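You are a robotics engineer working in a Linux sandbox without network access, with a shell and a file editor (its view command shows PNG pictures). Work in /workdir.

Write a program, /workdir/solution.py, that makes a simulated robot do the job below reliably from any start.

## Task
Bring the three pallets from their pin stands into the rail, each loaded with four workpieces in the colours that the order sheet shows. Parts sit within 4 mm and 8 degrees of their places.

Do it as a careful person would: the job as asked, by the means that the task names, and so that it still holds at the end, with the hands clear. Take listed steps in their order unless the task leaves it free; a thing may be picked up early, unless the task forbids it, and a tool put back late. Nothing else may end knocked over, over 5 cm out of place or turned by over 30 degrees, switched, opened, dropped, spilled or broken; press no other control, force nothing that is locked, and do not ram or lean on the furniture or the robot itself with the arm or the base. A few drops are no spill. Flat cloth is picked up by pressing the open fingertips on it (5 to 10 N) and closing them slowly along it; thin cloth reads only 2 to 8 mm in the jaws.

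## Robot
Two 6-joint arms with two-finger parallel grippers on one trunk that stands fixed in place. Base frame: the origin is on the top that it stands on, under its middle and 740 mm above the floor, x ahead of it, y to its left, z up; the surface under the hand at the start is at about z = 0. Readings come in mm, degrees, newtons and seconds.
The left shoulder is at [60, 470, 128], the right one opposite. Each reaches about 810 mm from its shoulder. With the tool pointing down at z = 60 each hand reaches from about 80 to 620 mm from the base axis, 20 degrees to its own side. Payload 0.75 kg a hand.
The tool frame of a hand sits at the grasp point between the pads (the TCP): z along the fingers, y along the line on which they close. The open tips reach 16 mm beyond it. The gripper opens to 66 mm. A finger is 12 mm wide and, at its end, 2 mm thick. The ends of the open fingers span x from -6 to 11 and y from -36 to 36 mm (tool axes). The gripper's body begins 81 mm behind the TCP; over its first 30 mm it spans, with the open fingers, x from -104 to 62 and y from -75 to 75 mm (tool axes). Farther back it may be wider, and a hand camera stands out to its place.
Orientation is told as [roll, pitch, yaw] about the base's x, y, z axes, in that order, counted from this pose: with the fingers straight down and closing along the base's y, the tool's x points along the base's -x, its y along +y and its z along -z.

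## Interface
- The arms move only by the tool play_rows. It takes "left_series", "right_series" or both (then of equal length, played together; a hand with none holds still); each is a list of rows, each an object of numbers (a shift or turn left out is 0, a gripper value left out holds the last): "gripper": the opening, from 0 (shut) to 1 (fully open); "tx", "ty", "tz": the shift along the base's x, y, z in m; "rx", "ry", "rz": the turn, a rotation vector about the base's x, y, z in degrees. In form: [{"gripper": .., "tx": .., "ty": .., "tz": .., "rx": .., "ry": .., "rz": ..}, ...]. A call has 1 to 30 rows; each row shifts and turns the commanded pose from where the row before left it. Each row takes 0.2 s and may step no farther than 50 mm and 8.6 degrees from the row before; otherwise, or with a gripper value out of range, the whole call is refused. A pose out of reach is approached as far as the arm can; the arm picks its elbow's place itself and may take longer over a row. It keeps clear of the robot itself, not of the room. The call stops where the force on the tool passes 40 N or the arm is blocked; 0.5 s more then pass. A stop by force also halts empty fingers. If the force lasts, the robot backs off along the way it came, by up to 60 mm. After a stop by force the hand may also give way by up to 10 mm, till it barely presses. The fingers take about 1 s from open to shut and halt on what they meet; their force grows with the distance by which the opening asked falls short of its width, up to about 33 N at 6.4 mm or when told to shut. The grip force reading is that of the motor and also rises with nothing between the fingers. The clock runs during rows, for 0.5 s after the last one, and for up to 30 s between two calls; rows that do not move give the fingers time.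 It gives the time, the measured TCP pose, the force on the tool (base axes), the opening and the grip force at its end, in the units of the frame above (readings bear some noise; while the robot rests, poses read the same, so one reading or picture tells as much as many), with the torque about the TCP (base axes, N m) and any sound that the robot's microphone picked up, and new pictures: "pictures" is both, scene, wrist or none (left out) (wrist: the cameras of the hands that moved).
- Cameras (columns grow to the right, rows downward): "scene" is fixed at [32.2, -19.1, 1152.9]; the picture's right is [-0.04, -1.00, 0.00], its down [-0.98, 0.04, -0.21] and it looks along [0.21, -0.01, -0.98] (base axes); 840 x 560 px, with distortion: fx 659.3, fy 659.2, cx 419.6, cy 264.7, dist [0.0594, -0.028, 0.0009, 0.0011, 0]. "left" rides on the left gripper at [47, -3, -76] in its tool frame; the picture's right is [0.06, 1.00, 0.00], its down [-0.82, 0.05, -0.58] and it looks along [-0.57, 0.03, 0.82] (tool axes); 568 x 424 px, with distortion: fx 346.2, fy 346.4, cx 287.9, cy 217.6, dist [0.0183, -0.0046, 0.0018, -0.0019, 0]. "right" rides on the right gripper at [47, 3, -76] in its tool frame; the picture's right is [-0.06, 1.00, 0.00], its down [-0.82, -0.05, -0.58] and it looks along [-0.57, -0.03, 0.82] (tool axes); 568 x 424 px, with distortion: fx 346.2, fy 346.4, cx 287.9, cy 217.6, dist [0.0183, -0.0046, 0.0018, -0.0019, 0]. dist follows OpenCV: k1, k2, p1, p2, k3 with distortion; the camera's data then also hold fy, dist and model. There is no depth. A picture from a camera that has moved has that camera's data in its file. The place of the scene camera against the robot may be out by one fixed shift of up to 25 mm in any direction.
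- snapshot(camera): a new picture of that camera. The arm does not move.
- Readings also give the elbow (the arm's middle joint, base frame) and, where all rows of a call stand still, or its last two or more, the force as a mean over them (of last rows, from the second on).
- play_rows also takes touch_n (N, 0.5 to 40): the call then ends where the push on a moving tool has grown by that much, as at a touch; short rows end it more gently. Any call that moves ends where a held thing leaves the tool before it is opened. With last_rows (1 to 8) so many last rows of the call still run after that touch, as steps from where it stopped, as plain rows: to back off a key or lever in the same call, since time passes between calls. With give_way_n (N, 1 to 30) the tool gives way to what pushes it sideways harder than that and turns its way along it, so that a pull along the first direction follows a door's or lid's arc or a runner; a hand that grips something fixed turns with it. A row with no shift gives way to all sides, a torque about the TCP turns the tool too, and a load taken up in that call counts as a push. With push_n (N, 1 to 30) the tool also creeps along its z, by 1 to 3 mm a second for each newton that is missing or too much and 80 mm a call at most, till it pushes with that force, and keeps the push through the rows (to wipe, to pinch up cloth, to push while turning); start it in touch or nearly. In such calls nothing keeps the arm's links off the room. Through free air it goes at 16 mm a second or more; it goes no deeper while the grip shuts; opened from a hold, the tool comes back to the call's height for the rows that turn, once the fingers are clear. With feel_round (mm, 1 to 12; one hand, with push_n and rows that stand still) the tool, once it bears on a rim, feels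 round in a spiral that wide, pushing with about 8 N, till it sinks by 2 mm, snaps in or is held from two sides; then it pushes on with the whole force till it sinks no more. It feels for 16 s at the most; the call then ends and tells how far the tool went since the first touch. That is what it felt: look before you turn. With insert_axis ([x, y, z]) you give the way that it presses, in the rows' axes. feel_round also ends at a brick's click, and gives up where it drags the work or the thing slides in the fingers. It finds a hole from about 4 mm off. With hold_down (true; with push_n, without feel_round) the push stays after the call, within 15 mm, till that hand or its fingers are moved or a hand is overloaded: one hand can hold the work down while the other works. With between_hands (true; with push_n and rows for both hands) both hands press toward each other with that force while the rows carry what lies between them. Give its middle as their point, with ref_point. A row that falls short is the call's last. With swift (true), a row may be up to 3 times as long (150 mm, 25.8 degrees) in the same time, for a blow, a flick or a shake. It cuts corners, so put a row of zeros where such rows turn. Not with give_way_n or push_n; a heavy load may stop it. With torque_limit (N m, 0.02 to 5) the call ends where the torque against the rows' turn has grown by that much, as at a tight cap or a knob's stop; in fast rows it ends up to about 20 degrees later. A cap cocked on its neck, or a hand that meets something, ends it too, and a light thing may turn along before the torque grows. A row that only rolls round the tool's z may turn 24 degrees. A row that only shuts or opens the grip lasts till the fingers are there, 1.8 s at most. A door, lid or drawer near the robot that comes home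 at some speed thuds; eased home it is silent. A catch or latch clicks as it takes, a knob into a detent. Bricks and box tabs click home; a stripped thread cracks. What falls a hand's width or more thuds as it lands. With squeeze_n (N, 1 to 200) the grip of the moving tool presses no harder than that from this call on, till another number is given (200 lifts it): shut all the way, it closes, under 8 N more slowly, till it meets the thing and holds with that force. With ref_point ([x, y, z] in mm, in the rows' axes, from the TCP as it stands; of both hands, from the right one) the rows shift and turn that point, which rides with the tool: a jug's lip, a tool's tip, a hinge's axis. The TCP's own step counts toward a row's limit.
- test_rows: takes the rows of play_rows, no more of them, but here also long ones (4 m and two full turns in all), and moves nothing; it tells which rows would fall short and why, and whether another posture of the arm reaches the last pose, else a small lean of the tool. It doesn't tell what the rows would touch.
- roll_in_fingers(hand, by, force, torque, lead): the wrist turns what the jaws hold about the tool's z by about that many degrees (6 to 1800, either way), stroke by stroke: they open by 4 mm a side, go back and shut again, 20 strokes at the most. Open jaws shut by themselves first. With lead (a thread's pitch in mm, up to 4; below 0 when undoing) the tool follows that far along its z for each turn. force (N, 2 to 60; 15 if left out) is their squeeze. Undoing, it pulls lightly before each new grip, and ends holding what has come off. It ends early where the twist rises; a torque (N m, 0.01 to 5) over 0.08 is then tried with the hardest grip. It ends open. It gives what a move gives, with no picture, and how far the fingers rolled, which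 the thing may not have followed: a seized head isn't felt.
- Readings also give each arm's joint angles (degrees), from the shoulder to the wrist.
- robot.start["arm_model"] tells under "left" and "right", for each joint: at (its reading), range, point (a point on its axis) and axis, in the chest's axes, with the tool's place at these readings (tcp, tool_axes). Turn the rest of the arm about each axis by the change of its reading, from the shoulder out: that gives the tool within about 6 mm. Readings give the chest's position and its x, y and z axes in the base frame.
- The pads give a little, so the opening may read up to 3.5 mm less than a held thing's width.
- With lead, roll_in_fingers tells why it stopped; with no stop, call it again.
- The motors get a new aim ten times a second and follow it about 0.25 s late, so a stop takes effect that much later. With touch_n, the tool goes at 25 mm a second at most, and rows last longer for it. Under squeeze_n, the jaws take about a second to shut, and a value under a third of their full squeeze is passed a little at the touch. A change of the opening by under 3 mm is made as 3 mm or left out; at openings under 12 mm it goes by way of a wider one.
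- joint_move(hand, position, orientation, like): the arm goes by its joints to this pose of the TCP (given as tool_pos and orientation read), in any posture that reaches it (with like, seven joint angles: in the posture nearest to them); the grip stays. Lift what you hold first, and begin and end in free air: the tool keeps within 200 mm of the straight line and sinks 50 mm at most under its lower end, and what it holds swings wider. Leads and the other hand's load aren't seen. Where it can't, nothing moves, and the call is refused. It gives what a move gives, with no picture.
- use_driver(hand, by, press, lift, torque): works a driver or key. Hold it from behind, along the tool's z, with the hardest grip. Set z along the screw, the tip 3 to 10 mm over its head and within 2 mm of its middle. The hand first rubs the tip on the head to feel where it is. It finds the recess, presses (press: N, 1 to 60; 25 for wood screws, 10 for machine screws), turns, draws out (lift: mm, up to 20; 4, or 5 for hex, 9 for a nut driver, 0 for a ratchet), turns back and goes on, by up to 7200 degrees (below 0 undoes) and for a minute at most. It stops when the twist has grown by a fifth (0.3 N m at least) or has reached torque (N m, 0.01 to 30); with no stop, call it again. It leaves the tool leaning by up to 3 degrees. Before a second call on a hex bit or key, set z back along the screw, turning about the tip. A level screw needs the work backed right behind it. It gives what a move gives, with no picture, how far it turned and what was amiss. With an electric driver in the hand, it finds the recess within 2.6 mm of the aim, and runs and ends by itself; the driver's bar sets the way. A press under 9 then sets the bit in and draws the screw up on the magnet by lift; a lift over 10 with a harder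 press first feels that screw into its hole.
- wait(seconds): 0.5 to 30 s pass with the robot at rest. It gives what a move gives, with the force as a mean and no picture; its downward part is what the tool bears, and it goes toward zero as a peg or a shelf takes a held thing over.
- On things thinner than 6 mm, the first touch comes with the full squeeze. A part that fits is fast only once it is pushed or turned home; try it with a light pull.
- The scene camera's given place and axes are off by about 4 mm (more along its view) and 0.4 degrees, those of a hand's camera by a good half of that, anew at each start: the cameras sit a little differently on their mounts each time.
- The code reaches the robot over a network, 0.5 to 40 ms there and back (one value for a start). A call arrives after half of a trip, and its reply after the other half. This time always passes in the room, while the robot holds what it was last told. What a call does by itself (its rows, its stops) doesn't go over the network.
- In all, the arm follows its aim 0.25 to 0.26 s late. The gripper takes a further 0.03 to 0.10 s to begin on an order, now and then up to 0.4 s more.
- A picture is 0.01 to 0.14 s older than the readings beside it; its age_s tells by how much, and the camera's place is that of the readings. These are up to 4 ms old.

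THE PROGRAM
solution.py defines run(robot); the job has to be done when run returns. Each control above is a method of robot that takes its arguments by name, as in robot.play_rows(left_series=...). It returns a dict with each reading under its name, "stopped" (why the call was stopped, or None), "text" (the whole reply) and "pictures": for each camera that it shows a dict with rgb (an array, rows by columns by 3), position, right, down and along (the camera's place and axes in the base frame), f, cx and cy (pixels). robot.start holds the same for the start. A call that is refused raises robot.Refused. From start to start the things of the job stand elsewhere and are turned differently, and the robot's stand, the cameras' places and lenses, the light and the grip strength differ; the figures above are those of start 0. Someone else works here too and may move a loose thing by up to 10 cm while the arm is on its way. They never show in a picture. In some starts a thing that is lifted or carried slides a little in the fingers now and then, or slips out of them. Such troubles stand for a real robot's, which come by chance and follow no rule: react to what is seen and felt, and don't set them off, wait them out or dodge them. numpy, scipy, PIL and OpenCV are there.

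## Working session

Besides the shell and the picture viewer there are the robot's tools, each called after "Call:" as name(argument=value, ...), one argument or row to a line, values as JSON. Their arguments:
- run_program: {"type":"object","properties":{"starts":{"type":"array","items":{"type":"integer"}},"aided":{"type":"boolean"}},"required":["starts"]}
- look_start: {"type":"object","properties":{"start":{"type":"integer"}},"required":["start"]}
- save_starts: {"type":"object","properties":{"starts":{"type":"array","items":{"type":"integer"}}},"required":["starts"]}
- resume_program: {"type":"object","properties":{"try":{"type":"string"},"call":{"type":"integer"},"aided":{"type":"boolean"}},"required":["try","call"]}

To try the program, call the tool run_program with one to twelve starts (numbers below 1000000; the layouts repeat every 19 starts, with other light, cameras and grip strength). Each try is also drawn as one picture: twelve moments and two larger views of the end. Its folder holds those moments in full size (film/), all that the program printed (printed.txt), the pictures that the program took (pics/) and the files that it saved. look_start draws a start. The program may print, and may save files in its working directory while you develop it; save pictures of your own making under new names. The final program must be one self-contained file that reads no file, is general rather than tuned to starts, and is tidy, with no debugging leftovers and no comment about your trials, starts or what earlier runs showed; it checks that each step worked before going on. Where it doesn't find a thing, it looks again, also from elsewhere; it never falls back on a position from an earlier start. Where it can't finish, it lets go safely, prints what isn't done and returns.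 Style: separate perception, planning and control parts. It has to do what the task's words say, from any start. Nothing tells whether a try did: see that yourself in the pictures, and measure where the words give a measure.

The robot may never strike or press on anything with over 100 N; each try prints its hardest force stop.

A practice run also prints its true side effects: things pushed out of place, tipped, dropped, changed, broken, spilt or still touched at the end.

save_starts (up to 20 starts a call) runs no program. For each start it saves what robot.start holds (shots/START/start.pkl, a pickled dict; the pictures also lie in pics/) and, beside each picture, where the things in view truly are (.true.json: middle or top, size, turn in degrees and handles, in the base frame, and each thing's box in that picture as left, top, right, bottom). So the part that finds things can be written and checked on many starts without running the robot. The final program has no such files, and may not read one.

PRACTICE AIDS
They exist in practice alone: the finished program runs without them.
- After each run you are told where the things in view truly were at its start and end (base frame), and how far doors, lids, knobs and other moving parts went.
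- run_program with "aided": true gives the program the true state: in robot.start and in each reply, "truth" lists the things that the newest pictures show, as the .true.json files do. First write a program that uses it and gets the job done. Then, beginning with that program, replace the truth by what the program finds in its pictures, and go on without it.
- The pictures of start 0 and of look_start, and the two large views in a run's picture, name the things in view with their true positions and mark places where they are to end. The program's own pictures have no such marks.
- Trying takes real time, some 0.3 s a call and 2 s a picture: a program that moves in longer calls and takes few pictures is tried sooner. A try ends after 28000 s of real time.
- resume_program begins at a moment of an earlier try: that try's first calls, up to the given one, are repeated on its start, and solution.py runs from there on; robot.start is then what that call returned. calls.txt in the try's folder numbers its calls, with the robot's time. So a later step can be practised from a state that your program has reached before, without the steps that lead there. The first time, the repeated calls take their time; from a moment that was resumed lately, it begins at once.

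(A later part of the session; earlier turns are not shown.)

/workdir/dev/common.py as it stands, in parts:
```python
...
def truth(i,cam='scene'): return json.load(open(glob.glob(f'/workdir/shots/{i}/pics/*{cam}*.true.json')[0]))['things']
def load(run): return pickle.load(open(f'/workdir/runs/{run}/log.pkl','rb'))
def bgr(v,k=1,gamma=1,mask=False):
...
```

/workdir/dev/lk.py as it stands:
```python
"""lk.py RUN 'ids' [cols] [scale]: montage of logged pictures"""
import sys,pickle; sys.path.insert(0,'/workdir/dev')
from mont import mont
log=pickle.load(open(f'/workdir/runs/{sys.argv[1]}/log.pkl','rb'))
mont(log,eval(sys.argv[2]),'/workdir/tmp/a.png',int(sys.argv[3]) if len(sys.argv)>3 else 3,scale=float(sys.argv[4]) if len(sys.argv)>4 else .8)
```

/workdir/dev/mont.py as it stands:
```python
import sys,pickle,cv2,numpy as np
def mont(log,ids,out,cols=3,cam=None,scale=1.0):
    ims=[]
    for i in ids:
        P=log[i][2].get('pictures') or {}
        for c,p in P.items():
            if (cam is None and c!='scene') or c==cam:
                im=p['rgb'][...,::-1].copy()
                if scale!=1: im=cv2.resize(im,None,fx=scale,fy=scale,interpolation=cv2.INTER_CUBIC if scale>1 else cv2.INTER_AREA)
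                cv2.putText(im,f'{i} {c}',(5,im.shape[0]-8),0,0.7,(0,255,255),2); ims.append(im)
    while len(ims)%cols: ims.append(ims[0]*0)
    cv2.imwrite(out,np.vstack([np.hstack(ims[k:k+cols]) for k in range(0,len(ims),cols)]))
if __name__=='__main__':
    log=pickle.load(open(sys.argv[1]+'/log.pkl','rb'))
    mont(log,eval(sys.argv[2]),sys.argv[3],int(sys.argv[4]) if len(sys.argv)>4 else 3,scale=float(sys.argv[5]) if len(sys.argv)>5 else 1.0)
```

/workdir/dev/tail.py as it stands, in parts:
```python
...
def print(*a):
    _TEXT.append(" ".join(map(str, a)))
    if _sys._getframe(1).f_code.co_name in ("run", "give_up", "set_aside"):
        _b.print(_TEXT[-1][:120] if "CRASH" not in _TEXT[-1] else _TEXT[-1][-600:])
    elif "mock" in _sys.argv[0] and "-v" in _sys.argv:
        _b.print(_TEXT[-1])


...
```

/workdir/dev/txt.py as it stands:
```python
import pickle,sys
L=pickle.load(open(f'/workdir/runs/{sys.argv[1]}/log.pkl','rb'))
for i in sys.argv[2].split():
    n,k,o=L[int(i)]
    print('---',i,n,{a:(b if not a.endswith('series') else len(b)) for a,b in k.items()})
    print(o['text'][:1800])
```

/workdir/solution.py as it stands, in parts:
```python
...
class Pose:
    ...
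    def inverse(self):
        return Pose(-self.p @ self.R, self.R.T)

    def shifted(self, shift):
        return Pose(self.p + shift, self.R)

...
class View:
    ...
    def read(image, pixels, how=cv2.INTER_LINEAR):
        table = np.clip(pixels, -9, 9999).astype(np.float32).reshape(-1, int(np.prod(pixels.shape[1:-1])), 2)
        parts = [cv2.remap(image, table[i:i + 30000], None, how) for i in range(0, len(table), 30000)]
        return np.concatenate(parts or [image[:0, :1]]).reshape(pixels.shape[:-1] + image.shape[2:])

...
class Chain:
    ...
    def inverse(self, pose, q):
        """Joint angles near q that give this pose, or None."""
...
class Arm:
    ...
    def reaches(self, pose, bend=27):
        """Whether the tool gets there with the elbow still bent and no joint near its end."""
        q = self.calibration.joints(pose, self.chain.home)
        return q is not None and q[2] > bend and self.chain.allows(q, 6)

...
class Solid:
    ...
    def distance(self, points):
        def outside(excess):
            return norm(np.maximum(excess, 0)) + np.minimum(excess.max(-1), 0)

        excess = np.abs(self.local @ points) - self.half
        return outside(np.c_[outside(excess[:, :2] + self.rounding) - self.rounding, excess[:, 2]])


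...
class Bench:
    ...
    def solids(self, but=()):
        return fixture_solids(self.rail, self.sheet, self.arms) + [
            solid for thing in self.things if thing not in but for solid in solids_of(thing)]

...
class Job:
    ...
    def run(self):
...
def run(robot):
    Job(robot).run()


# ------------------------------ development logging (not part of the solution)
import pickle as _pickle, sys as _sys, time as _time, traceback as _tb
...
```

View /workdir/tmp/a.png

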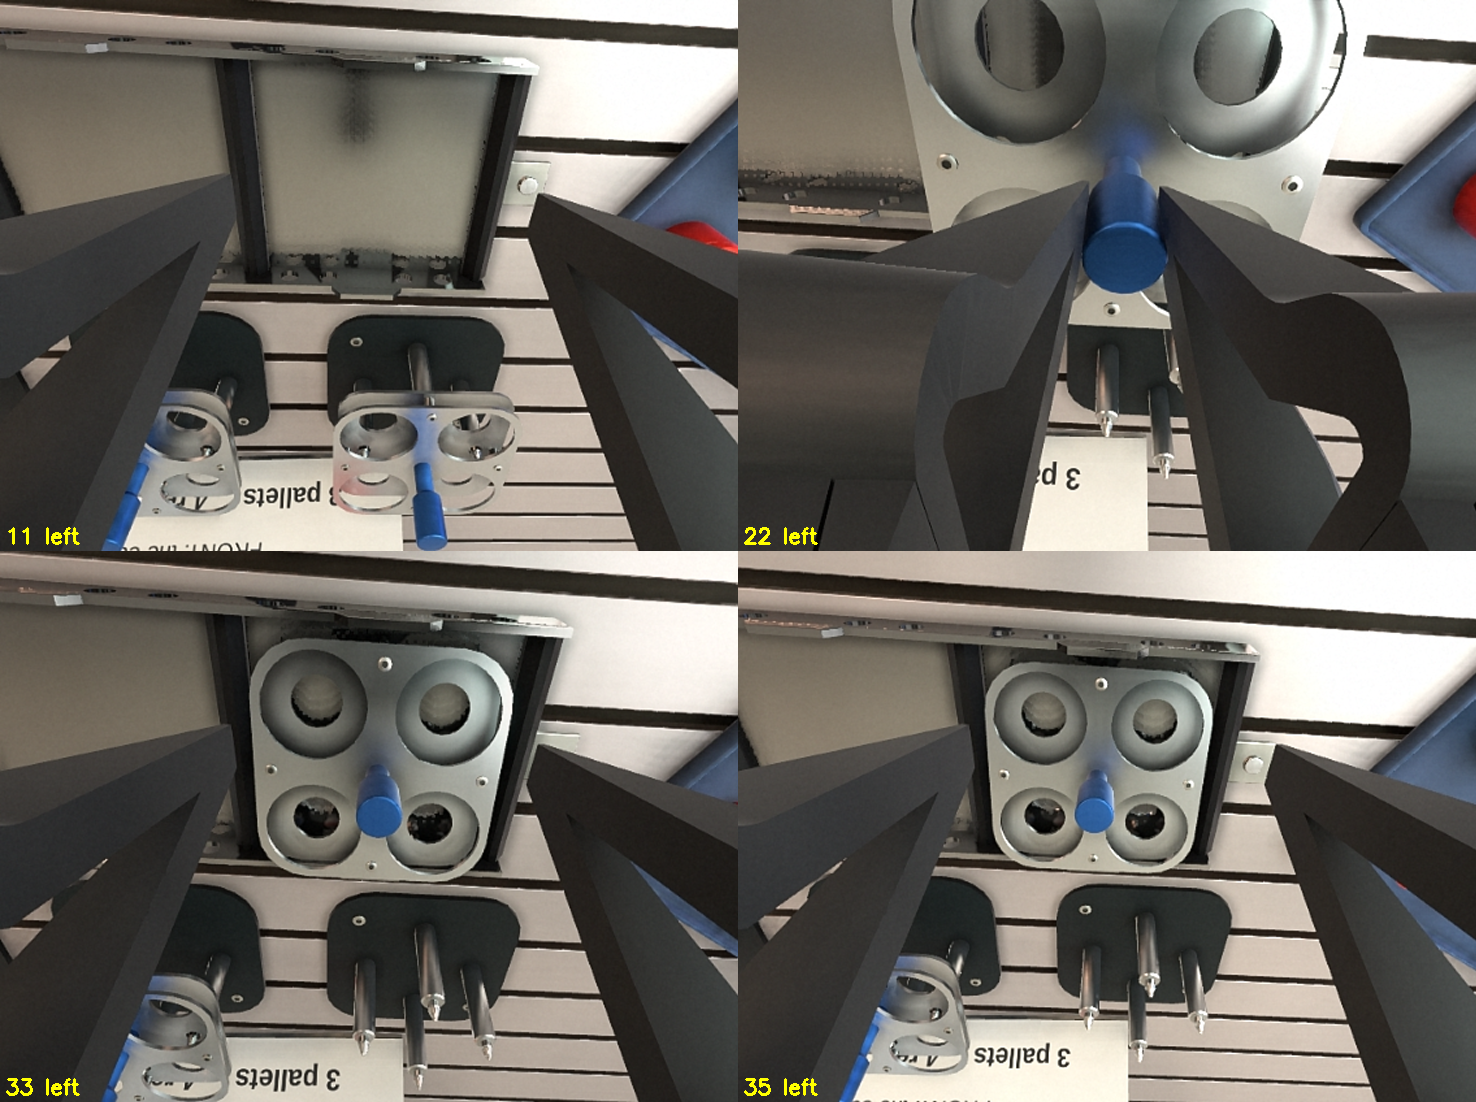

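```bash
cd /workdir; cat > dev/ar.sh <<'E'
#!/bin/bash
# ar.sh RUN pattern before after
grep -v "cal look True\|look examine\|look hover" /workdir/runs/$1/dev.txt | awk '/loose/ && !/tilt [0-2] / || !/loose/' | grep -B$3 -A$4 "$2" | cut -c1-${5:-160}
E
chmod +x dev/ar.sh; dev/ar.sh 009_start2 Taking 8 22; echo ======; dev/ar.sh 009_start8 Taking 7 9
```

```text
[18 t50]    mv settle r [ 407.8 -129.8  133.9] left [-0.7  0.1  1.3] rot 0.2 gap 34.0 
[19 t52]    mv pick r [ 407.8 -129.8  105.9] left [-1.0 -0.1 -3.2] rot 0.6 gap 34.0 F [0.5, 0.2, 3.0]
[20 t54]    grip 0 15.1
[21 t55]    mv travel r [ 408.3 -129.8  137.0] left [ 1.1  1.1  7.7] rot 1.0 gap 15.1 
[22 t56]    mv travel r [ 408.3 -129.8  137.0] left [ 0.3 -0.2  1.2] rot 0.4 gap 15.1 
[23 t59]    mv travel r [259.5 -94.0 126.9] left [-1.4 -1.0 -5.8] rot 0.5 gap 15.1 
[24 t60]    held_thing hover [  3.9   0.1  59.0] yaw -1.1 tilt 179.2 sup 0.76 seen 0.50 cpu 0.3
[25] STOP stopped in row 7 (right hand): the held thing left the tool; the commanded pose is now the measured one ['stopped in row 7 (right hand): the held thin
Taking a fresh look: stopped in row 7 (right hand): the held thing left the tool; the commanded pose is now the measured one
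[26 t68]    mv travel r [ 300.0 -560.0  230.0] left [-0.2  1.4  0.4] rot 1.2 gap 65.8 
[27 t68] SURVEY cpu 4.5 rail [ 255.9   30.0    3.0] sheet [ 488.4   60.4    5.7] order rbrsbssbsrbr done 0
[27 t68] MOVE right pallet [254.7 -97.0   3.3] -> the right bay
[28 t78]    mv travel r [212.5 -97.2 119.3] left [ 0.1  1.9  3.2] rot 1.5 gap 65.8 
[29 t78]    settle_pallet locate_pallet [255.0 -98.1   3.5] yaw 0.6 tilt 0.3 sup 0.73 seen 1.00 cpu 0.1
[29 t78]   miss 4.62 pallet [255.0 -98.1   3.5]
[30 t80]    mv pick r [258.2 -97.8  94.5] left [ 1.3 -2.1 -1.2] rot 0.2 gap 33.7 
[31 t82]    mv pick r [258.2 -97.8  82.5] left [-0.6 -2.8 -1.8] rot 0.7 gap 33.7 
[32 t84]    mv settle r [258.2 -97.8  82.5] left [ 1.5  1.3  0.7] rot 0.4 gap 33.7 
[33 t85]    mv settle r [258.2 -97.8  82.5] left [-1.2 -0.8  0.2] rot 0.2 gap 33.7 
[34 t86]    mv settle r [258.2 -97.8  82.5] left [ 1.1 -0.1  0.0] rot 0.3 gap 33.7 
[35 t88]    mv pick r [258.2 -97.8  54.5] left [-0.9 -1.2 -1.0] rot 0.1 gap 33.7 F [-0.5, 1.1, 3.7]
[36 t89]    grip 0 15.1
[37 t90]    mv centre r [259.7 -94.0  56.8] left [ 1.0  2.3  2.5] rot 0.7 gap 15.1 
[38 t92]    mv settle r [259.7 -94.0  56.3] left [-1.0 -0.5  0.3] rot 0.2 gap 15.1 
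[39 t93]    mv settle r [259.7 -94.0  56.3] left [ 0.3 -0.7 -1.5] rot 0.4 gap 15.1 
[40 t94]    mv settle r [259.7 -94.0  56.3] left [-1.3 -0.5 -0.0] rot 0.3 gap 15.1 
[41 t95]    mv centre r [259.7 -94.0  53.8] left [-0.4 -0.1 -0.6] rot 0.3 gap 15.1 F [1.7, 2.7, 2.8]
[42 t96]    grip 26 26.2
[43 t98]    mv travel r [259.4 -95.1  90.6] left [-0.8 -1.1 -3.0] rot 0.2 gap 26.2 
[44 t100]    mv travel r [213.9 -94.0 119.0] left [ 0.4  2.0 -0.9] rot 0.5 gap 66.0 
[45 t100]    settle_pallet locate_pallet [256.3 -94.3   3.6] yaw -0.1 tilt 0.4 sup 0.74 seen 1.00 cpu 0.1
======
[112 t213]    fit locate_piece [ 343.2 -369.0   18.6] yaw -0.0 tilt 0.7 sup 0.92 seen 1.00 cpu 0.0
[112 t213]   miss inf black [ 343.2 -369.0   18.6]
[113 t214]    mv pick r [ 345.2 -371.0   68.6] left [-0.5 -0.7 -0.2] rot 0.3 gap 53.6 
[114 t216]    mv pick r [ 345.2 -371.0   56.6] left [ 0.6 -0.1 -0.2] rot 0.2 gap 53.6 
[115 t217]    mv pick r [ 345.2 -371.0   35.6] left [ 0.1  0.1 -0.3] rot 0.2 gap 53.6 F [1.5, 0.7, 3.5]
[116 t219]    grip 0 38.6
[117] STOP stopped in row 5 (right hand): the held thing left the tool; the commanded pose is now the measured one ['stopped in row 5 (right hand): the held thi
Taking a fresh look: stopped in row 5 (right hand): the held thing left the tool; the commanded pose is now the measured one
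[118 t222]    mv travel r [ 344.5 -371.5   90.7] left [ 0.5  0.2  0.0] rot 0.3 gap 0.0 
[119 t226]    mv travel r [ 300.0 -560.0  230.0] left [-2.1 -0.0  1.3] rot 0.7 gap 65.9 
[120 t226] SURVEY cpu 4.4 rail [ 158.3   82.0    3.0] sheet [ 414.5   77.9    5.4] order rbrsbssbsrbr done 4
[120 t226] MOVE left silver [ 192.1  496.4   17.8] -> the front right pocket of the left bay
[121 t233]    mv travel l [ 208.7  505.9   81.7] left [-0.3 -1.7 -2.0] rot 1.0 gap 65.9 
[122 t234]    fit locate_piece [ 192.7  494.5   18.3] yaw -0.0 tilt 0.2 sup 0.82 seen 1.00 cpu 0.0
[122 t234]   miss inf silver [ 192.7  494.5   18.3]
[123 t235]    mv pick l [ 205.2  501.7   65.8] left [ 1.4 -0.5 -0.6] rot 0.5 gap 54.1 
[124 t237]    mv pick l [ 202.4  500.0   54.3] left [ 0.1 -0.4 -0.5] rot 0.5 gap 54.1 
[125 t239]    mv pick l [ 197.4  497.1   34.1] left [-0.4  0.1 -3.6] rot 0.3 gap 54.1 F [1.0, 2.1, 3.4]
[126 t240]    mv pick l [ 202.4  500.0   54.3] left [-0.8  0.1 -4.7] rot 1.0 gap 54.1 F [-0.7, -0.8, -5.7]
Taking a fresh look: the fingers do not get down round the silver
[127 t242]    mv travel l [ 203.2  499.9   90.5] left [-1.1 -0.6 -3.4] rot 0.6 gap 54.1 
[128 t244]    mv travel l [ 300.0  560.0  230.0] left [-4.0  0.1  5.4] rot 1.1 gap 65.9 
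[129 t244] SURVEY cpu 4.6 rail [ 158.3   82.0    3.0] sheet [ 414.3   78.0    5.6] order rbrsbssbsrbr done 4
[129 t244] MOVE left silver [ 192.2  496.4   17.8] -> the front right pocket of the left bay
[130 t252]    mv travel l [ 208.8  505.9   81.7] left [ 0.3 -0.8 -3.6] rot 0.9 gap 65.9 
[131 t253]    fit locate_piece [ 192.6  494.7   18.3] yaw -0.0 tilt 0.2 sup 0.82 seen 1.00 cpu 0.0
[131 t253]   miss inf silver [ 192.6  494.7   18.3]
[132 t254]    mv pick l [ 205.1  501.9   65.8] left [ 0.4 -0.3 -1.6] rot 0.4 gap 54.1 
[133 t256]    mv pick l [ 202.3  500.3   54.3] left [-0.0  0.2 -0.3] rot 0.3 gap 54.1 
[134 t258]    mv pick l [ 197.3  497.4   34.1] left [ 0.1 -0.6 -4.1] rot 0.3 gap 54.1 F [1.0, 1.8, 3.8]
[135 t259]    mv pick l [ 202.3  500.3   54.3] left [ 2.2 -0.0 -1.9] rot 0.5 gap 54.1 F [-0.9, 0.2, -5.4]
Taking a fresh look: the fingers do not get down round the silver
[136 t261]    mv travel l [ 200.1  500.3   90.5] left [ 1.2 -0.2 -1.6] rot 0.4 gap 54.1 
[137 t264]    mv travel l [ 300.0  560.0  230.0] left [-5.0 -0.7  4.2] rot 0.8 gap 65.9 
[138 t264] SURVEY cpu 4.4 rail [ 158.3   82.0    3.0] sheet [ 414.3   78.0    5.5] order rbrsbssbsrbr done 4
[138 t264] MOVE left red [ 287.1  467.8   18.4] -> the front left pocket of the left bay
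[139 t272]    mv travel l [ 289.2  465.6   85.4] left [ 1.3 -2.4 -4.1] rot 0.6 gap 65.9 
[140 t272]    fit locate_piece [ 286.9  466.2   20.3] yaw -0.0 tilt 0.4 sup 0.95 seen 1.00 cpu 0.0
[140 t272]   miss inf red [ 286.9  466.2   20.3]
[141 t274]    mv pick l [ 288.9  464.1   70.3] left [ 1.5  0.9 -0.6] rot 0.3 gap 54.1 
[142 t276]    mv pick l [ 288.9  464.1   58.3] left [ 1.1  0.2  0.5] rot 0.4 gap 54.1 
--
[180 t344]    mv travel l [ 322.2  408.1   85.3] left [-3.1  1.2 -3.0] rot 0.7 gap 65.6 
[181 t344]    fit locate_piece [ 335.4  392.3   18.4] yaw 0.0 tilt 0.6 sup 0.11 seen 1.00 cpu 0.0
[181 t344]    tumbled_piece locate_piece [ 342.0  383.4   39.5] yaw 114.0 tilt 102.5 sup 0.55 seen 0.77 cpu 0.4
[182 t346]    mv travel l [ 325.2  407.2   91.0] left [ 0.2 -0.8 -0.2] rot 0.4 gap 65.6 
[183 t348]    mv travel l [ 305.9  403.2  110.3] left [-1.4 -1.4 -1.1] rot 0.2 gap 65.6 
[184 t348]    fit locate_piece [ 334.5  391.2   18.8] yaw 0.0 tilt 0.6 sup 0.14 seen 1.00 cpu 0.0
[184 t348]    tumbled_piece locate_piece [ 334.2  380.0   39.2] yaw -65.5 tilt 75.2 sup 0.48 seen 0.80 cpu 0.4
Taking a fresh look: the red is not where it was
[185 t352]    mv travel l [ 300.0  560.0  230.0] left [-6.3 -0.8  1.7] rot 1.3 gap 65.6 
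[186 t352] SURVEY cpu 4.3 rail [ 158.3   82.0    3.0] sheet [ 414.5   78.0    5.3] order rbrsbssbsrbr done 6
[186 t352] MOVE left red [ 283.5  466.4   18.4] -> the back left pocket of the left bay
[187 t360]    mv travel l [ 285.6  468.5   85.4] left [ 4.6 -1.0 -1.6] rot 0.9 gap 65.6 
[188 t361]    fit locate_piece [ 283.1  464.0   20.3] yaw 0.0 tilt 0.6 sup 0.98 seen 1.00 cpu 0.0
[188 t361]   miss inf red [ 283.1  464.0   20.3]
[189 t362]    mv pick l [ 285.2  466.1   70.3] left [ 1.0 -0.2 -0.3] rot 0.3 gap 53.6 
[190 t364]    mv pick l [ 285.2  466.1   58.3] left [ 0.1 -0.0 -0.4] rot 0.3 gap 53.6 
[191 t366]    mv pick l [ 285.2  466.1   37.3] left [ 0.4 -0.2 -0.4] rot 0.4 gap 53.6 F [0.0, -1.4, 4.0]
--
[226 t433]    fit locate_piece [ 258.3  371.4   19.6] yaw 0.0 tilt 0.5 sup 0.88 seen 1.00 cpu 0.0
[226 t433]   miss inf black [ 258.3  371.4   19.6]
[227 t434]    mv pick l [ 260.3  373.5   69.6] left [ 1.3  0.3  0.4] rot 0.3 gap 53.9 
[228 t436]    mv pick l [ 260.3  373.5   57.6] left [ 0.7 -0.5  0.2] rot 0.3 gap 53.9 
[229 t438]    mv pick l [ 260.3  373.5   36.6] left [ 0.9 -0.5 -0.2] rot 0.0 gap 53.9 F [1.4, -3.2, 1.3]
[230 t439]    grip 0 38.6
[231] STOP stopped in row 6 (left hand): the held thing left the tool; the commanded pose is now the measured one ['stopped in row 6 (left hand): the held thing
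Taking a fresh look: stopped in row 6 (left hand): the held thing left the tool; the commanded pose is now the measured one
[232 t445]    mv travel l [ 300.0  560.0  230.0] left [-6.5 -3.4  3.9] rot 0.8 gap 65.4 
[233 t445] SURVEY cpu 4.0 rail [ 158.3   82.0    3.0] sheet [ 414.3   77.9    5.6] order rbrsbssbsrbr done 8
[233 t445] MOVE right black [ 342.5 -366.4   18.1] -> the front left pocket of the right bay
[234 t452]    mv travel r [ 344.6 -368.4   85.1] left [ 1.4 -0.2  0.7] rot 0.9 gap 65.9 
[235 t453]    fit locate_piece [ 342.9 -369.9   18.9] yaw -0.0 tilt 0.7 sup 0.90 seen 1.00 cpu 0.0
[235 t453]   miss inf black [ 342.9 -369.9   18.9]
[236 t454]    mv pick r [ 344.9 -371.9   68.9] left [-0.3  0.6  0.2] rot 0.5 gap 54.1 
[237 t456]    mv pick r [ 344.9 -371.9   56.9] left [ 0.7 -0.5 -0.5] rot 0.3 gap 54.1 
[238 t458]    mv pick r [ 344.9 -371.9   35.9] left [ 0.1  0.8 -0.2] rot 0.2 gap 54.1 F [1.2, 1.9, 3.8]
```

```bash
cd /workdir; dev/ar.sh 009_start13 Taking 4 5 200| head -120; echo ======; dev/ar.sh 009_start17 Taking 9 5
```

```text
[116 t219]    mv settle r [ 303.3 -425.8   55.7] left [-0.7 -0.2 -0.3] rot 0.3 gap 53.8 
[117 t221]    mv pick r [ 303.3 -425.8   34.7] left [ 1.8  0.3  1.2] rot 0.4 gap 53.8 F [0.3, -1.0, 2.0]
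[118 t222]    grip 0 38.7
[119] STOP stopped in row 7 (right hand): the held thing left the tool; the commanded pose is now the measured one ['stopped in row 7 (right hand): the held thing left the tool; the commanded pose is 
Taking a fresh look: stopped in row 7 (right hand): the held thing left the tool; the commanded pose is now the measured one
[120 t228]    mv travel r [ 300.0 -560.0  230.0] left [-1.9  1.3  2.9] rot 1.0 gap 66.0 
[121 t228] SURVEY cpu 4.5 rail [ 270.4   20.0    3.0] sheet [ 531.4   71.9    7.2] order rbrsbssbsrbr done 4
[121 t228] MOVE left silver [ 333.3  473.8   18.4] -> the front right pocket of the left bay
[122 t236]    mv travel l [ 335.4  475.9   85.4] left [ 1.4 -0.9 -1.8] rot 1.3 gap 66.0 
[123 t237]    fit locate_piece [ 332.8  471.9   19.5] yaw 0.0 tilt 0.4 sup 0.82 seen 1.00 cpu 0.0
--
[278 t501]   miss inf red [ 230.8 -428.2   20.3]
[279 t502]    mv pick r [ 232.3 -430.7   70.3] left [ 0.7  0.2  0.5] rot 0.3 gap 53.8 
[280 t504]    mv pick r [ 232.3 -430.7   58.3] left [ 0.5  0.5  0.0] rot 0.3 gap 53.8 
[281] STOP None ["right hand out of reach, approached as far as the arm can: row 2 (row 2: the arm would meet the robot's body; short by 3.0 mm and 0.0 degrees)"]
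Taking a fresh look: the right hand fell short
[282 t508]    mv travel r [ 231.7 -431.1  145.7] left [ 1.1 -0.1  2.8] rot 0.7 gap 53.8 
[283 t512]    mv travel r [ 300.0 -560.0  230.0] left [-1.1  1.9  3.0] rot 2.0 gap 65.8 
[284 t512] SURVEY cpu 4.4 rail [ 270.4   20.0    3.0] sheet [ 531.5   71.9    7.1] order rbrsbssbsrbr done 11
[284 t512] MOVE right red [ 231.7 -426.7   17.7] -> the back right pocket of the right bay
[285 t521]    mv travel r [ 233.1 -429.3   84.7] left [ 1.2 -1.2 -3.9] rot 2.0 gap 65.8 
--
[287 t523]    mv pick r [ 232.4 -430.8   70.2] left [ 1.3 -0.1  0.3] rot 0.3 gap 53.8 
[288 t525]    mv pick r [ 232.4 -430.8   58.2] left [ 1.3 -0.5  1.6] rot 0.1 gap 53.8 
[289 t526]    mv settle r [ 232.4 -430.8   58.2] left [ 1.0  0.1  0.2] rot 0.6 gap 53.8 
[290] STOP None ["right hand out of reach, approached as far as the arm can: row 3 (row 3: the arm would meet the robot's body; short by 7.0 mm and 0.0 degrees)"]
Taking a fresh look: the right hand fell short
[291 t530]    mv travel r [ 231.9 -430.9  145.7] left [ 1.5  1.4  2.3] rot 0.4 gap 53.8 
[292 t534]    mv travel r [ 300.0 -560.0  230.0] left [-0.8  4.7  1.4] rot 2.8 gap 65.8 
[293 t534] SURVEY cpu 4.3 rail [ 270.4   20.0    3.0] sheet [ 531.0   71.6    7.6] order rbrsbssbsrbr done 11
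[293 t534] MOVE right silver [ 290.4 -282.0   18.7] -> the back left pocket of the right bay
[294 t543]    mv travel r [ 292.4 -279.9   85.7] left [ 2.6 -5.0  0.7] rot 0.8 gap 65.8 
--
[331 t603]    mv travel r [245.0  -3.0 104.7] left [-1.0 -0.4  2.9] rot 0.6 gap 38.7 
[332 t604]    mv travel r [ 256.0    7.6  104.9] left [ 0.5 -0.6  0.6] rot 0.1 gap 38.7 
[333 t605]    held_thing hover [ 2.6 -0.1 13.3] yaw 44.4 tilt 175.0 sup 0.73 seen 0.65 cpu 0.1
[333 t605]    settle_pallet measure_pocket [ 271.4   22.5    2.9] yaw 0.6 tilt 0.0 sup 0.82 seen 0.91 cpu 0.0
Taking a fresh look: there is no room for the right hand
[334 t609]    mv travel r [160.0 -80.0 130.0] left [ 1.8  0.4 -1.9] rot 1.9 gap 38.7 
[335 t610]    mv travel r [176.4 -79.6 103.7] left [ 2.0 -0.0  2.3] rot 0.8 gap 38.7 
[336 t611]    cal look False [-16.2   1.0 -14.5] [  0.0 -63.0  -0.0] /10
[336 t611]    held_thing hover [ 2.1 -0.1 15.3] yaw 43.9 tilt 174.1 sup 0.87 seen 0.65 cpu 0.1
[337 t614]    mv lower r [160.5 -79.7  52.4] left [ 0.1 -0.0 -1.4] rot 0.5 gap 38.7 
--
[392 t712]    mv pick r [ 232.5 -430.3   70.0] left [ 0.6 -0.1  0.9] rot 0.2 gap 53.8 
[393 t714]    mv pick r [ 232.5 -430.3   58.0] left [ 1.6 -0.0  0.0] rot 0.1 gap 53.8 
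[394 t715]    mv settle r [ 232.5 -430.3   58.0] left [ 0.8 -0.2  1.0] rot 0.1 gap 53.8 
[395] STOP None ["right hand out of reach, approached as far as the arm can: row 2 (row 2: the arm would meet the robot's body; short by 3.0 mm and 0.0 degrees)"]
Taking a fresh look: the right hand fell short
[396 t719]    mv travel r [ 231.4 -431.1  145.7] left [ 2.2  1.0  2.9] rot 0.8 gap 53.8 
[397 t724]    mv travel r [ 300.0 -560.0  230.0] left [-0.1  2.5  3.6] rot 3.6 gap 65.8 
[398 t724] SURVEY cpu 4.3 rail [ 270.4   20.0    3.0] sheet [ 531.2   71.9    7.3] order rbrsbssbsrbr done 14
[398 t724] MOVE right red [ 231.7 -426.7   17.6] -> the back right pocket of the right bay
[399 t733]    mv travel r [ 233.1 -429.3   84.6] left [ 2.0 -5.2 -3.9] rot 3.6 gap 65.8 
--
[400 t733]   miss inf red [ 230.9 -427.5   20.4]
[401 t735]    mv pick r [ 232.4 -430.1   70.4] left [-0.9  1.1 -1.0] rot 0.5 gap 53.8 
[402 t736]    mv pick r [ 232.4 -430.1   58.4] left [-0.0 -0.5 -0.8] rot 0.4 gap 53.8 
[403] STOP None ["right hand out of reach, approached as far as the arm can: row 4 (row 4: the arm would meet the robot's body; short by 5.0 mm and 0.0 degrees)"]
Taking a fresh look: the right hand fell short
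[404 t741]    mv travel r [ 233.1 -430.6  145.6] left [ 2.2  1.3  3.3] rot 0.9 gap 53.8 
[405 t745]    mv travel r [ 300.0 -560.0  230.0] left [ 3.3  5.6  2.8] rot 4.7 gap 65.8 
[406 t745] SURVEY cpu 4.3 rail [ 270.4   20.0    3.0] sheet [ 531.5   72.0    7.0] order rbrsbssbsrbr done 14
[406 t745] MOVE right red [ 231.7 -426.7   17.7] -> the back right pocket of the right bay
[407 t754]    mv travel r [ 233.1 -429.3   84.7] left [ -0.7 -11.0  -1.3] rot 4.7 gap 65.8 
--
[408 t755]   miss inf red [ 231.0 -427.5   20.3]
[409 t757]    mv pick r [ 232.4 -430.1   70.3] left [-0.5  1.0 -2.6] rot 0.5 gap 53.8 
[410 t759]    mv pick r [ 232.4 -430.1   58.3] left [ 0.4 -0.1 -0.6] rot 0.5 gap 53.8 
[411] STOP None ["right hand out of reach, approached as far as the arm can: row 4 (row 4: the arm would meet the robot's body; short by 4.0 mm and 0.0 degrees)"]
Taking a fresh look: the right hand fell short
[412 t763]    mv travel r [ 233.4 -431.8  145.7] left [ 4.4  1.9  2.9] rot 0.8 gap 53.8 
[413 t767]    mv travel r [ 300.0 -560.0  230.0] left [ 3.5  4.5  0.3] rot 4.0 gap 65.8 
[414 t767] SURVEY cpu 4.9 rail [ 270.4   20.0    3.0] sheet [ 531.4   72.0    7.1] order rbrsbssbsrbr done 14
[414 t767] MOVE right red [ 231.4 -426.7   18.4] -> the back right pocket of the right bay
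[415 t777]    mv travel r [ 232.9 -429.3   85.4] left [ -2.1 -10.8   0.6] rot 4.0 gap 65.8 
--
[416 t778]   miss inf red [ 231.2 -427.4   20.4]
[417 t779]    mv pick r [ 232.7 -430.0   70.4] left [ 1.0  1.0 -0.9] rot 0.2 gap 53.8 
[418 t781]    mv pick r [ 232.7 -430.0   58.4] left [-0.1  0.6 -0.0] rot 0.3 gap 53.8 
[419] STOP None ["right hand out of reach, approached as far as the arm can: row 3 (row 3: the arm would meet the robot's body; short by 8.0 mm and 0.0 degrees)"]
Taking a fresh look: the right hand fell short
[420 t785]    mv travel r [ 233.1 -430.1  145.6] left [ 4.5  1.2  1.3] rot 1.0 gap 53.8 
[421 t789]    mv travel r [ 300.0 -560.0  230.0] left [ 9.6  4.0 -2.9] rot 3.2 gap 65.8 
[422 t789] SURVEY cpu 4.5 rail [ 270.4   20.0    3.0] sheet [ 531.4   72.1    7.2] order rbrsbssbsrbr done 14
[422 t789] MOVE right red [ 231.5 -426.7   18.3] -> the back right pocket of the right bay
[423 t799]    mv travel r [ 232.9 -429.3   85.3] left [ -2.8 -13.9   3.3] rot 3.2 gap 65.8 
--
[425 t801]    mv pick r [ 232.6 -430.2   70.5] left [ 2.1  5.5  1.3] rot 0.7 gap 53.8 
[426 t802]    mv pick r [ 232.6 -430.2   58.5] left [-0.8  2.5 -0.1] rot 0.2 gap 53.8 
[427 t804]    mv settle r [ 232.6 -430.2   58.5] left [-0.1 -0.2  0.5] rot 0.2 gap 53.8 
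[428] STOP None ["right hand out of reach, approached as far as the arm can: row 3 (row 3: the arm would meet the robot's body; short by 5.0 mm and 0.0 degrees)"]
Taking a fresh look: the right hand fell short
[429 t808]    mv travel r [ 233.1 -430.3  145.6] left [ 5.1  1.5  1.0] rot 1.0 gap 53.8 
[430 t812]    mv travel r [ 300.0 -560.0  230.0] left [ 9.0  1.8 -3.5] rot 2.8 gap 65.8 
[431 t812] SURVEY cpu 5.0 rail [ 270.4   20.0    3.0] sheet [ 531.5   72.0    7.1] order rbrsbssbsrbr done 14
[431 t812] MOVE right red [ 231.7 -426.7   17.8] -> the back right pocket of the right bay
[432 t822]    mv travel r [ 233.1 -429.3   84.8] left [-1.6 -6.4  7.1] rot 2.8 gap 65.8 
--
[434 t824]    mv pick r [ 232.6 -430.3   70.1] left [-2.0  1.5 -0.5] rot 0.5 gap 53.8 
[435 t826]    mv pick r [ 232.6 -430.3   58.1] left [-0.4 -1.9 -1.8] rot 0.8 gap 53.8 
[436 t827]    mv settle r [ 232.6 -430.3   58.1] left [-0.2  1.1 -0.2] rot 0.7 gap 53.8 
[437] STOP None ["right hand out of reach, approached as far as the arm can: row 3 (row 3: the arm would meet the robot's body; short by 4.0 mm and 0.0 degrees)"]
Taking a fresh look: the right hand fell short
[438 t831]    mv travel r [ 234.1 -429.4  145.6] left [ 8.2  1.4 -1.7] rot 0.8 gap 53.8 
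[439 t835]    mv travel r [ 300.0 -560.0  230.0] left [ 8.3  1.0 -1.9] rot 4.2 gap 65.8 
[440 t835] SURVEY cpu 4.4 rail [ 270.4   20.0    3.0] sheet [ 531.5   72.1    7.0] order rbrsbssbsrbr done 14
[440 t835] MOVE right red [ 231.6 -426.7   18.2] -> the back right pocket of the right bay
[441 t844]    mv travel r [ 233.0 -429.3   85.2] left [-5.0 -6.3  6.6] rot 4.5 gap 65.8 
======
[315 t568] MOVE left black [ 417.7  347.6   19.0] -> the back left pocket of the middle bay
[316 t570]    mv travel l [ 219.7   48.2   90.6] left [-0.1 -1.0 -0.5] rot 0.1 gap 66.0 
[317 t576]    mv travel l [ 419.9  349.7   86.0] left [-1.2  1.7 -2.5] rot 0.4 gap 66.0 
[318 t576]    fit locate_piece [ 401.1  336.5   20.4] yaw -17.8 tilt 0.5 sup 0.19 seen 0.72 cpu 0.0
[318 t576]    tumbled_piece locate_piece [ 402.0  328.9   53.0] yaw 0.0 tilt 76.5 sup 0.57 seen 0.74 cpu 0.4
[319 t578]    mv travel l [ 421.0  348.1   90.7] left [ 0.1 -0.9 -0.7] rot 0.4 gap 66.0 
[320 t580]    mv travel l [ 403.6  344.8  111.0] left [-0.2  0.4 -1.2] rot 0.4 gap 66.0 
[321 t580]    fit locate_piece [ 433.6  360.0   20.7] yaw -17.8 tilt 0.5 sup 0.14 seen 1.00 cpu 0.0
[321 t580]    tumbled_piece locate_piece [ 395.5  328.5   44.5] yaw -0.0 tilt 75.2 sup 0.54 seen 0.88 cpu 0.4
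Taking a fresh look: the black is not where it was
[322 t584]    mv travel l [ 300.0  560.0  230.0] left [-0.9  2.3 -2.5] rot 2.2 gap 66.0 
[323 t584] SURVEY cpu 4.4 rail [ 245.8   22.0    3.0] sheet [ 479.0   10.9    6.4] order rbrsbssbsrbr done 14
[323 t584] MOVE right black [ 403.4 -417.5   17.8] -> the back left pocket of the middle bay
[324 t592]    mv travel r [ 405.5 -415.3   84.8] left [ 1.2  1.7 -0.7] rot 0.3 gap 66.0 
[325 t593]    fit locate_piece [ 403.4 -420.3   19.5] yaw -0.0 tilt 0.7 sup 0.92 seen 1.00 cpu 0.0
--
[337 t620]    mv lower r [ 275.8   46.7   51.9] left [-0.9 -0.2 -2.3] rot 0.4 gap 38.8 
[338 t621]    mv settle r [ 275.8   46.7   51.4] left [-0.1  1.3  2.0] rot 0.4 gap 38.8 
[339 t622]    mv settle r [ 275.8   46.7   51.4] left [-1.0 -1.8 -5.6] rot 0.4 gap 38.8 
[340 t624]    mv settle r [ 275.8   46.7   51.4] left [ 0.1 -1.3 -2.0] rot 0.3 gap 38.8 
[341 t625]    mv lower r [ 275.8   46.7   43.5] left [ 0.2 -1.8 -4.3] rot 0.7 gap 38.8 F [5.8, 12.2, 11.0]
[342 t628]    mv travel r [ 275.6   48.6  105.6] left [ 0.3  2.2  3.8] rot 1.1 gap 38.8 
[343 t629]    mv travel r [ 288.5   39.2  105.0] left [-1.7 -1.6 -0.7] rot 0.5 gap 38.8 
[344 t630]    held_thing hover [ 2.5 -0.2 17.1] yaw 44.6 tilt 177.4 sup 0.85 seen 0.71 cpu 0.2
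[344 t630]    settle_pallet measure_pocket [ 245.3   20.8    3.1] yaw -0.0 tilt 0.2 sup 0.86 seen 0.62 cpu 0.0
Taking a fresh look: there is no room for the right hand
[345 t633]    mv travel r [140.0 -75.0 130.0] left [-0.9 -0.4 -6.7] rot 1.2 gap 38.8 
[346 t634]    mv travel r [158.0 -74.3 105.6] left [ 1.5  1.5  5.6] rot 0.5 gap 38.8 
[347 t635]    held_thing hover [ 2.9 -0.1 16.6] yaw 44.5 tilt 176.4 sup 0.92 seen 0.72 cpu 0.1
[348 t637]    mv lower r [143.7 -74.3  53.4] left [ 1.7 -0.3 -0.8] rot 0.3 gap 38.8 
[349 t639]    mv lower r [143.7 -74.3  46.4] left [-0.2 -0.1  0.1] rot 0.3 gap 38.8 
```

```bash
cd /workdir; for r in runs/007* runs/009*; do f=$r/dev.txt; [ -f $f ] || f=$r/printed.txt; [ -f $f ] || continue; echo -n "${r#runs/}: "; grep "held_thing\|left the tool.*\[" $f | python3 -c "
import sys,re
o=[]
for l in sys.stdin:
    if 'STOP' in l: o.append('LOST'); continue
    m=re.search(r'hover \[(.*?)\] yaw (\S+) tilt (\S+)',l); p=list(map(float,m[1].split())); t=180-float(m[3])
    o.append('%.0f'%p[2]+('/x%.0f'%p[0] if abs(p[0]-2.5)>2 else '')+('/t%.0f'%t if t>1.5 else ''))
print(' '.join(o))"; done; python3 dev/txt.py 009_start8 "116 117" | grep -v "^right_elbow\|chest\|^left_\|moment"; python3 dev/txt.py 009_start2 "20 21 22 23 24 25" | grep "right_finger\|right_grasp\|^t:\|right_tool_pos\|stopped\|sound"
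```

```text
007_start0: 52 53 51 17 17 17 16 16 18 16 18 18 17 17 16 17 17 19
007_start14: 52 50 53 17 16 17 16 16 17 15 19 18 22/x-0 18 19 17
007_start6: 50 47/x8/t8 50 18 17 18 16 15 22 15 16 18 16 18 19 17 17 19/t3
009_start1: 51 51 51 53 50/x5 54
009_start13: 50 50/x6/t8 49 14 LOST 16 17 17/t2 18 16 17 18 14 16 16 13/t5 15/t6 17 15/x6 20
009_start17: 51 51 52 16/t2 16 18 17 14 16 16 17 17 16/t2 15 16/t2 17/t3 17/t4 17 18
009_start2: 59 LOST 51 48/x7/t8 16 18 17 16 15/t2 16 17/t2 17/t2 16/t8 17 17 20 15/t2
009_start4: 54/x5 49/x8/t8 48 16 16 18/t2 16 16 15/t2 16/t2 19/t2 17 18 17/t2 19
009_start7: 52 50 53/x7/t8 17 16/t2 16 18 16/t2 14 15/t2 16 17/t2 17 17 16/t2 17
009_start8: 52 51 50 17 LOST 17 19 17 17/t2 LOST 17 18 16 17 17 17 17 18/x0/t16
--- 116 play_rows {'right_series': 3}
t: 218.8
right_tool_pos: [347.0, -377.0, 34.3]
right_orientation: [-0.8, -1.0, -46.4]
right_wrist_force: [1.0, 0.2, 4.2]
right_mean force: [1.0, 0.91, 3.83]
right_finger_gap: 38.6
right_grasp_force: 33.2
right_joint angles: [18.7, 2.3, 0.0, 127.3, -1.5, 50.7, 66.1]
right joints allow a turn about the tool's z of: [110.0, -240.0]
--- 117 play_rows {'right_series': 9}
t: 220.8
right_tool_pos: [347.3, -377.4, 76.8]
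right_orientation: [-0.4, -1.1, -46.6]
right_wrist_force: [3.0, 0.5, 0.6]
right_finger_gap: 0.0
right_grasp_force: 23.3
right_joint angles: [18.7, -2.9, 0.0, 123.8, -1.4, 59.1, 66.0]
right joints allow a turn about the tool's z of: [110.0, -240.0]
stopped in row 5 (right hand): the held thing left the tool; the commanded pose is now the measured one
t: 53.6
right_tool_pos: [412.0, -136.9, 105.6]
right_finger_gap: 15.1
right_grasp_force: 33.3
t: 55.2
right_tool_pos: [410.9, -137.9, 127.1]
right_finger_gap: 15.1
right_grasp_force: 33.1
t: 56.3
right_tool_pos: [411.7, -136.5, 133.6]
right_finger_gap: 15.1
right_grasp_force: 33.0
t: 58.9
right_tool_pos: [263.8, -100.5, 130.6]
right_finger_gap: 15.1
right_grasp_force: 32.7
t: 59.6
right_tool_pos: [263.7, -100.6, 130.5]
right_finger_gap: 15.1
right_grasp_force: 32.9
t: 62.3
right_tool_pos: [262.2, -100.7, 102.9]
right_finger_gap: 0.0
right_grasp_force: 25.8
stopped in row 7 (right hand): the held thing left the tool; the commanded pose is now the measured one
```

```bash
cd /workdir/dev; python3 lk.py 009_start2 "[24,29]" 2 1.1; cp ../tmp/a.png ../tmp/b.png;  python3 lk.py 009_start8 "[112,235]" 2 1.1; python3 -c "
import cv2,numpy as np
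cv2.imwrite('/workdir/tmp/a.png',np.vstack([cv2.imread('/workdir/tmp/b.png'),cv2.imread('/workdir/tmp/a.png')]))"
```

```text
(no output)
```

View /workdir/tmp/a.png

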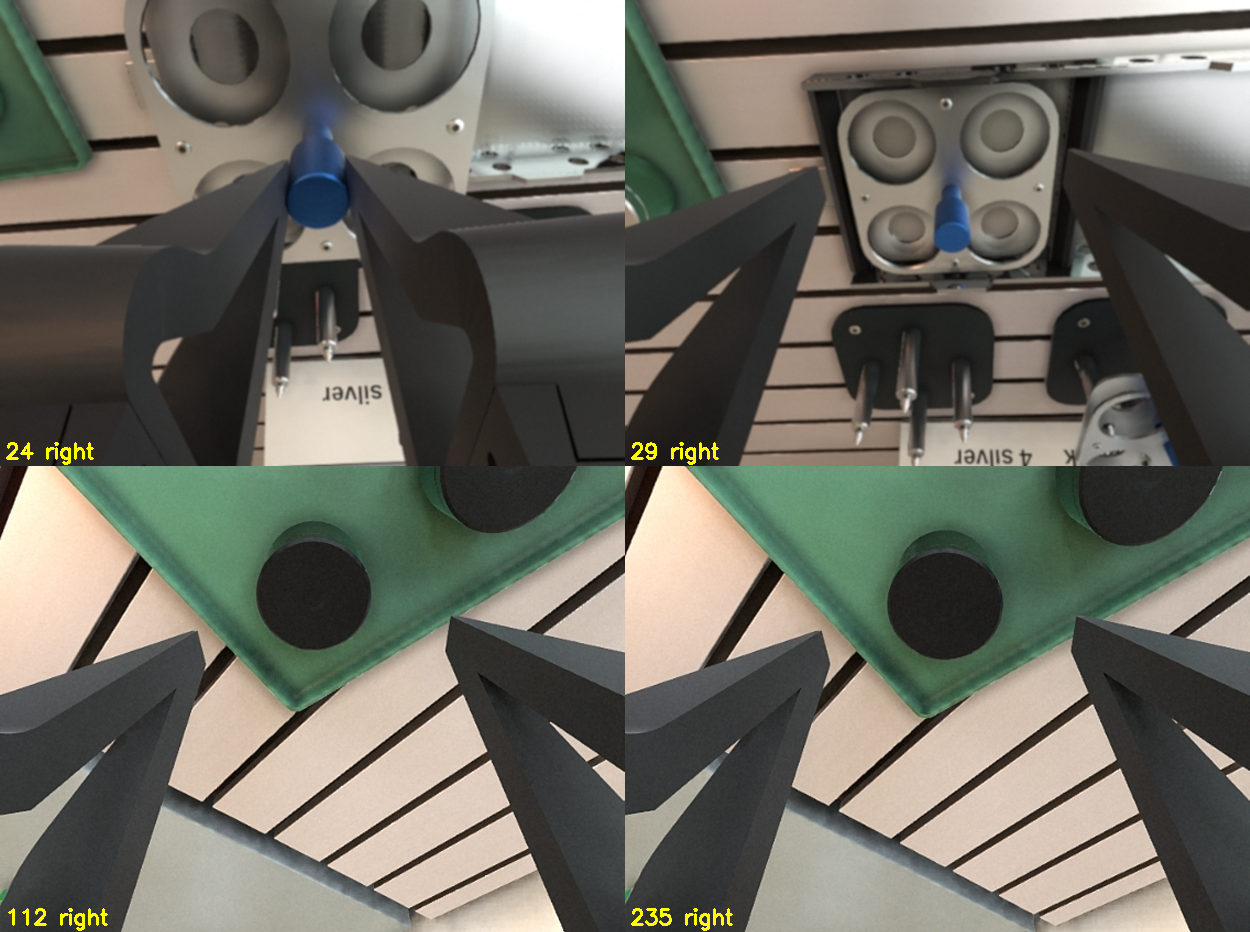

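```bash
cd /workdir/dev; cat > replay.py <<'E'
"""replay(run, upto): rerun the run's own program on its logged replies; stops when it asks for call `upto`; gives (module, job)."""
import sys,pickle,types,builtins
class Halt(BaseException): pass
class Refused(Exception): pass
def replay(run,upto,src=None,hook=None):
    log=pickle.load(open(f'/workdir/runs/{run}/log.pkl','rb'))
    text=open(src or f'/workdir/runs/{run}/solution.py').read().split('# ------------------------------ development')[0]
    S=types.ModuleType('S'); sys.modules['S']=S; exec(compile(text,'S','exec'),S.__dict__)
    class R:
        start=log[0][2]; n=0
        def __getattr__(s,name):
            def call(**k):
                R.n+=1
                if R.n>=upto: raise Halt
                assert log[R.n][0]==name,(R.n,name)
                return log[R.n][2]
            return call
    R.Refused=Refused
    if hook: hook(S)
    job=S.Job(R())
    try: job.run()
    except Halt: pass
    return S,job
E
cat > t4.py <<'E'
from replay import *
import numpy as np
np.set_printoptions(precision=1,suppress=True,linewidth=200)
def hook(S):
    old=S.best_pose
    def bp(arm,options,points,solids,rise):
        try: return old(arm,options,points,solids,rise)
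        except S.Trouble:
            for pen,pose in sorted(options,key=lambda o:o[0])[:6]:
                d=[s.distance(pose@points) for s in solids]; k=int(np.argmin([x.min() for x in d]))
                print('pen %.1f yaw %.0f'%(pen,pose.yaw),pose.p,'room %.1f'%d[k].min(),'solid',solids[k].local.inverse().p,solids[k].half,'pt',points[d[k].argmin()],arm.reaches(pose),arm.reaches(pose.shifted(S.Z*rise)))
            raise Halt
    S.best_pose=bp
replay('009_start13',999,hook=hook); replay('009_start17',999,hook=hook)
E
python3 t4.py 2>&1 | grep -v Taking
```

```text
pen 0.0 yaw 45 [245.4  -3.5  34.3] room -0.6 solid [271.4  22.5  10. ] [52.  52.   7.2] pt [ 9.  26.  16.5] True True
pen 1.5 yaw 60 [245.1  -3.3  34.3] room -0.5 solid [271.4  22.5  10. ] [52.  52.   7.2] pt [ 9.  23.  16.5] True True
pen 1.5 yaw 30 [245.7  -3.7  34.3] room -0.6 solid [271.4  22.5  10. ] [52.  52.   7.2] pt [ 9.  26.  16.5] True True
pen 3.0 yaw 75 [244.7  -3.3  34.3] room -0.5 solid [271.4  22.5  10. ] [52.  52.   7.2] pt [ 9.  23.  16.5] True True
pen 3.0 yaw 15 [246.   -4.1  34.3] room -0.6 solid [271.4  22.5  10. ] [52.  52.   7.2] pt [ 9.  26.  16.5] True True
pen 4.5 yaw 90 [244.3  -3.3  34.3] room -0.5 solid [271.4  22.5  10. ] [52.  52.   7.2] pt [ 9.  23.  16.5] True True
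pen 0.0 yaw 45 [273.9  50.4  38.1] room 3.2 solid [245.3  20.7  10.3] [52.  52.   7.2] pt [-2.  26.  16.5] True False
pen 1.5 yaw 30 [274.6  49.9  38.1] room 3.2 solid [245.3  20.7  10.3] [52.  52.   7.2] pt [-2.  26.  16.5] True False
pen 1.5 yaw 60 [273.2  50.7  38.1] room 1.8 solid [218.5  49.8  21.1] [20. 20. 15.] pt [12. 33.  0.] True False
pen 3.0 yaw 15 [275.   49.2  38.1] room 1.6 solid [272.5  -4.2  21. ] [20. 20. 15.] pt [ 10. -30.   8.] True False
pen 3.0 yaw 75 [272.4  50.8  38.1] room 1.3 solid [218.5  49.8  21.1] [20. 20. 15.] pt [12. 33.  0.] True False
pen 4.5 yaw 0 [275.3  48.5  38.1] room 3.1 solid [272.5  -4.2  21. ] [20. 20. 15.] pt [ -3. -30.   8.] True False
```

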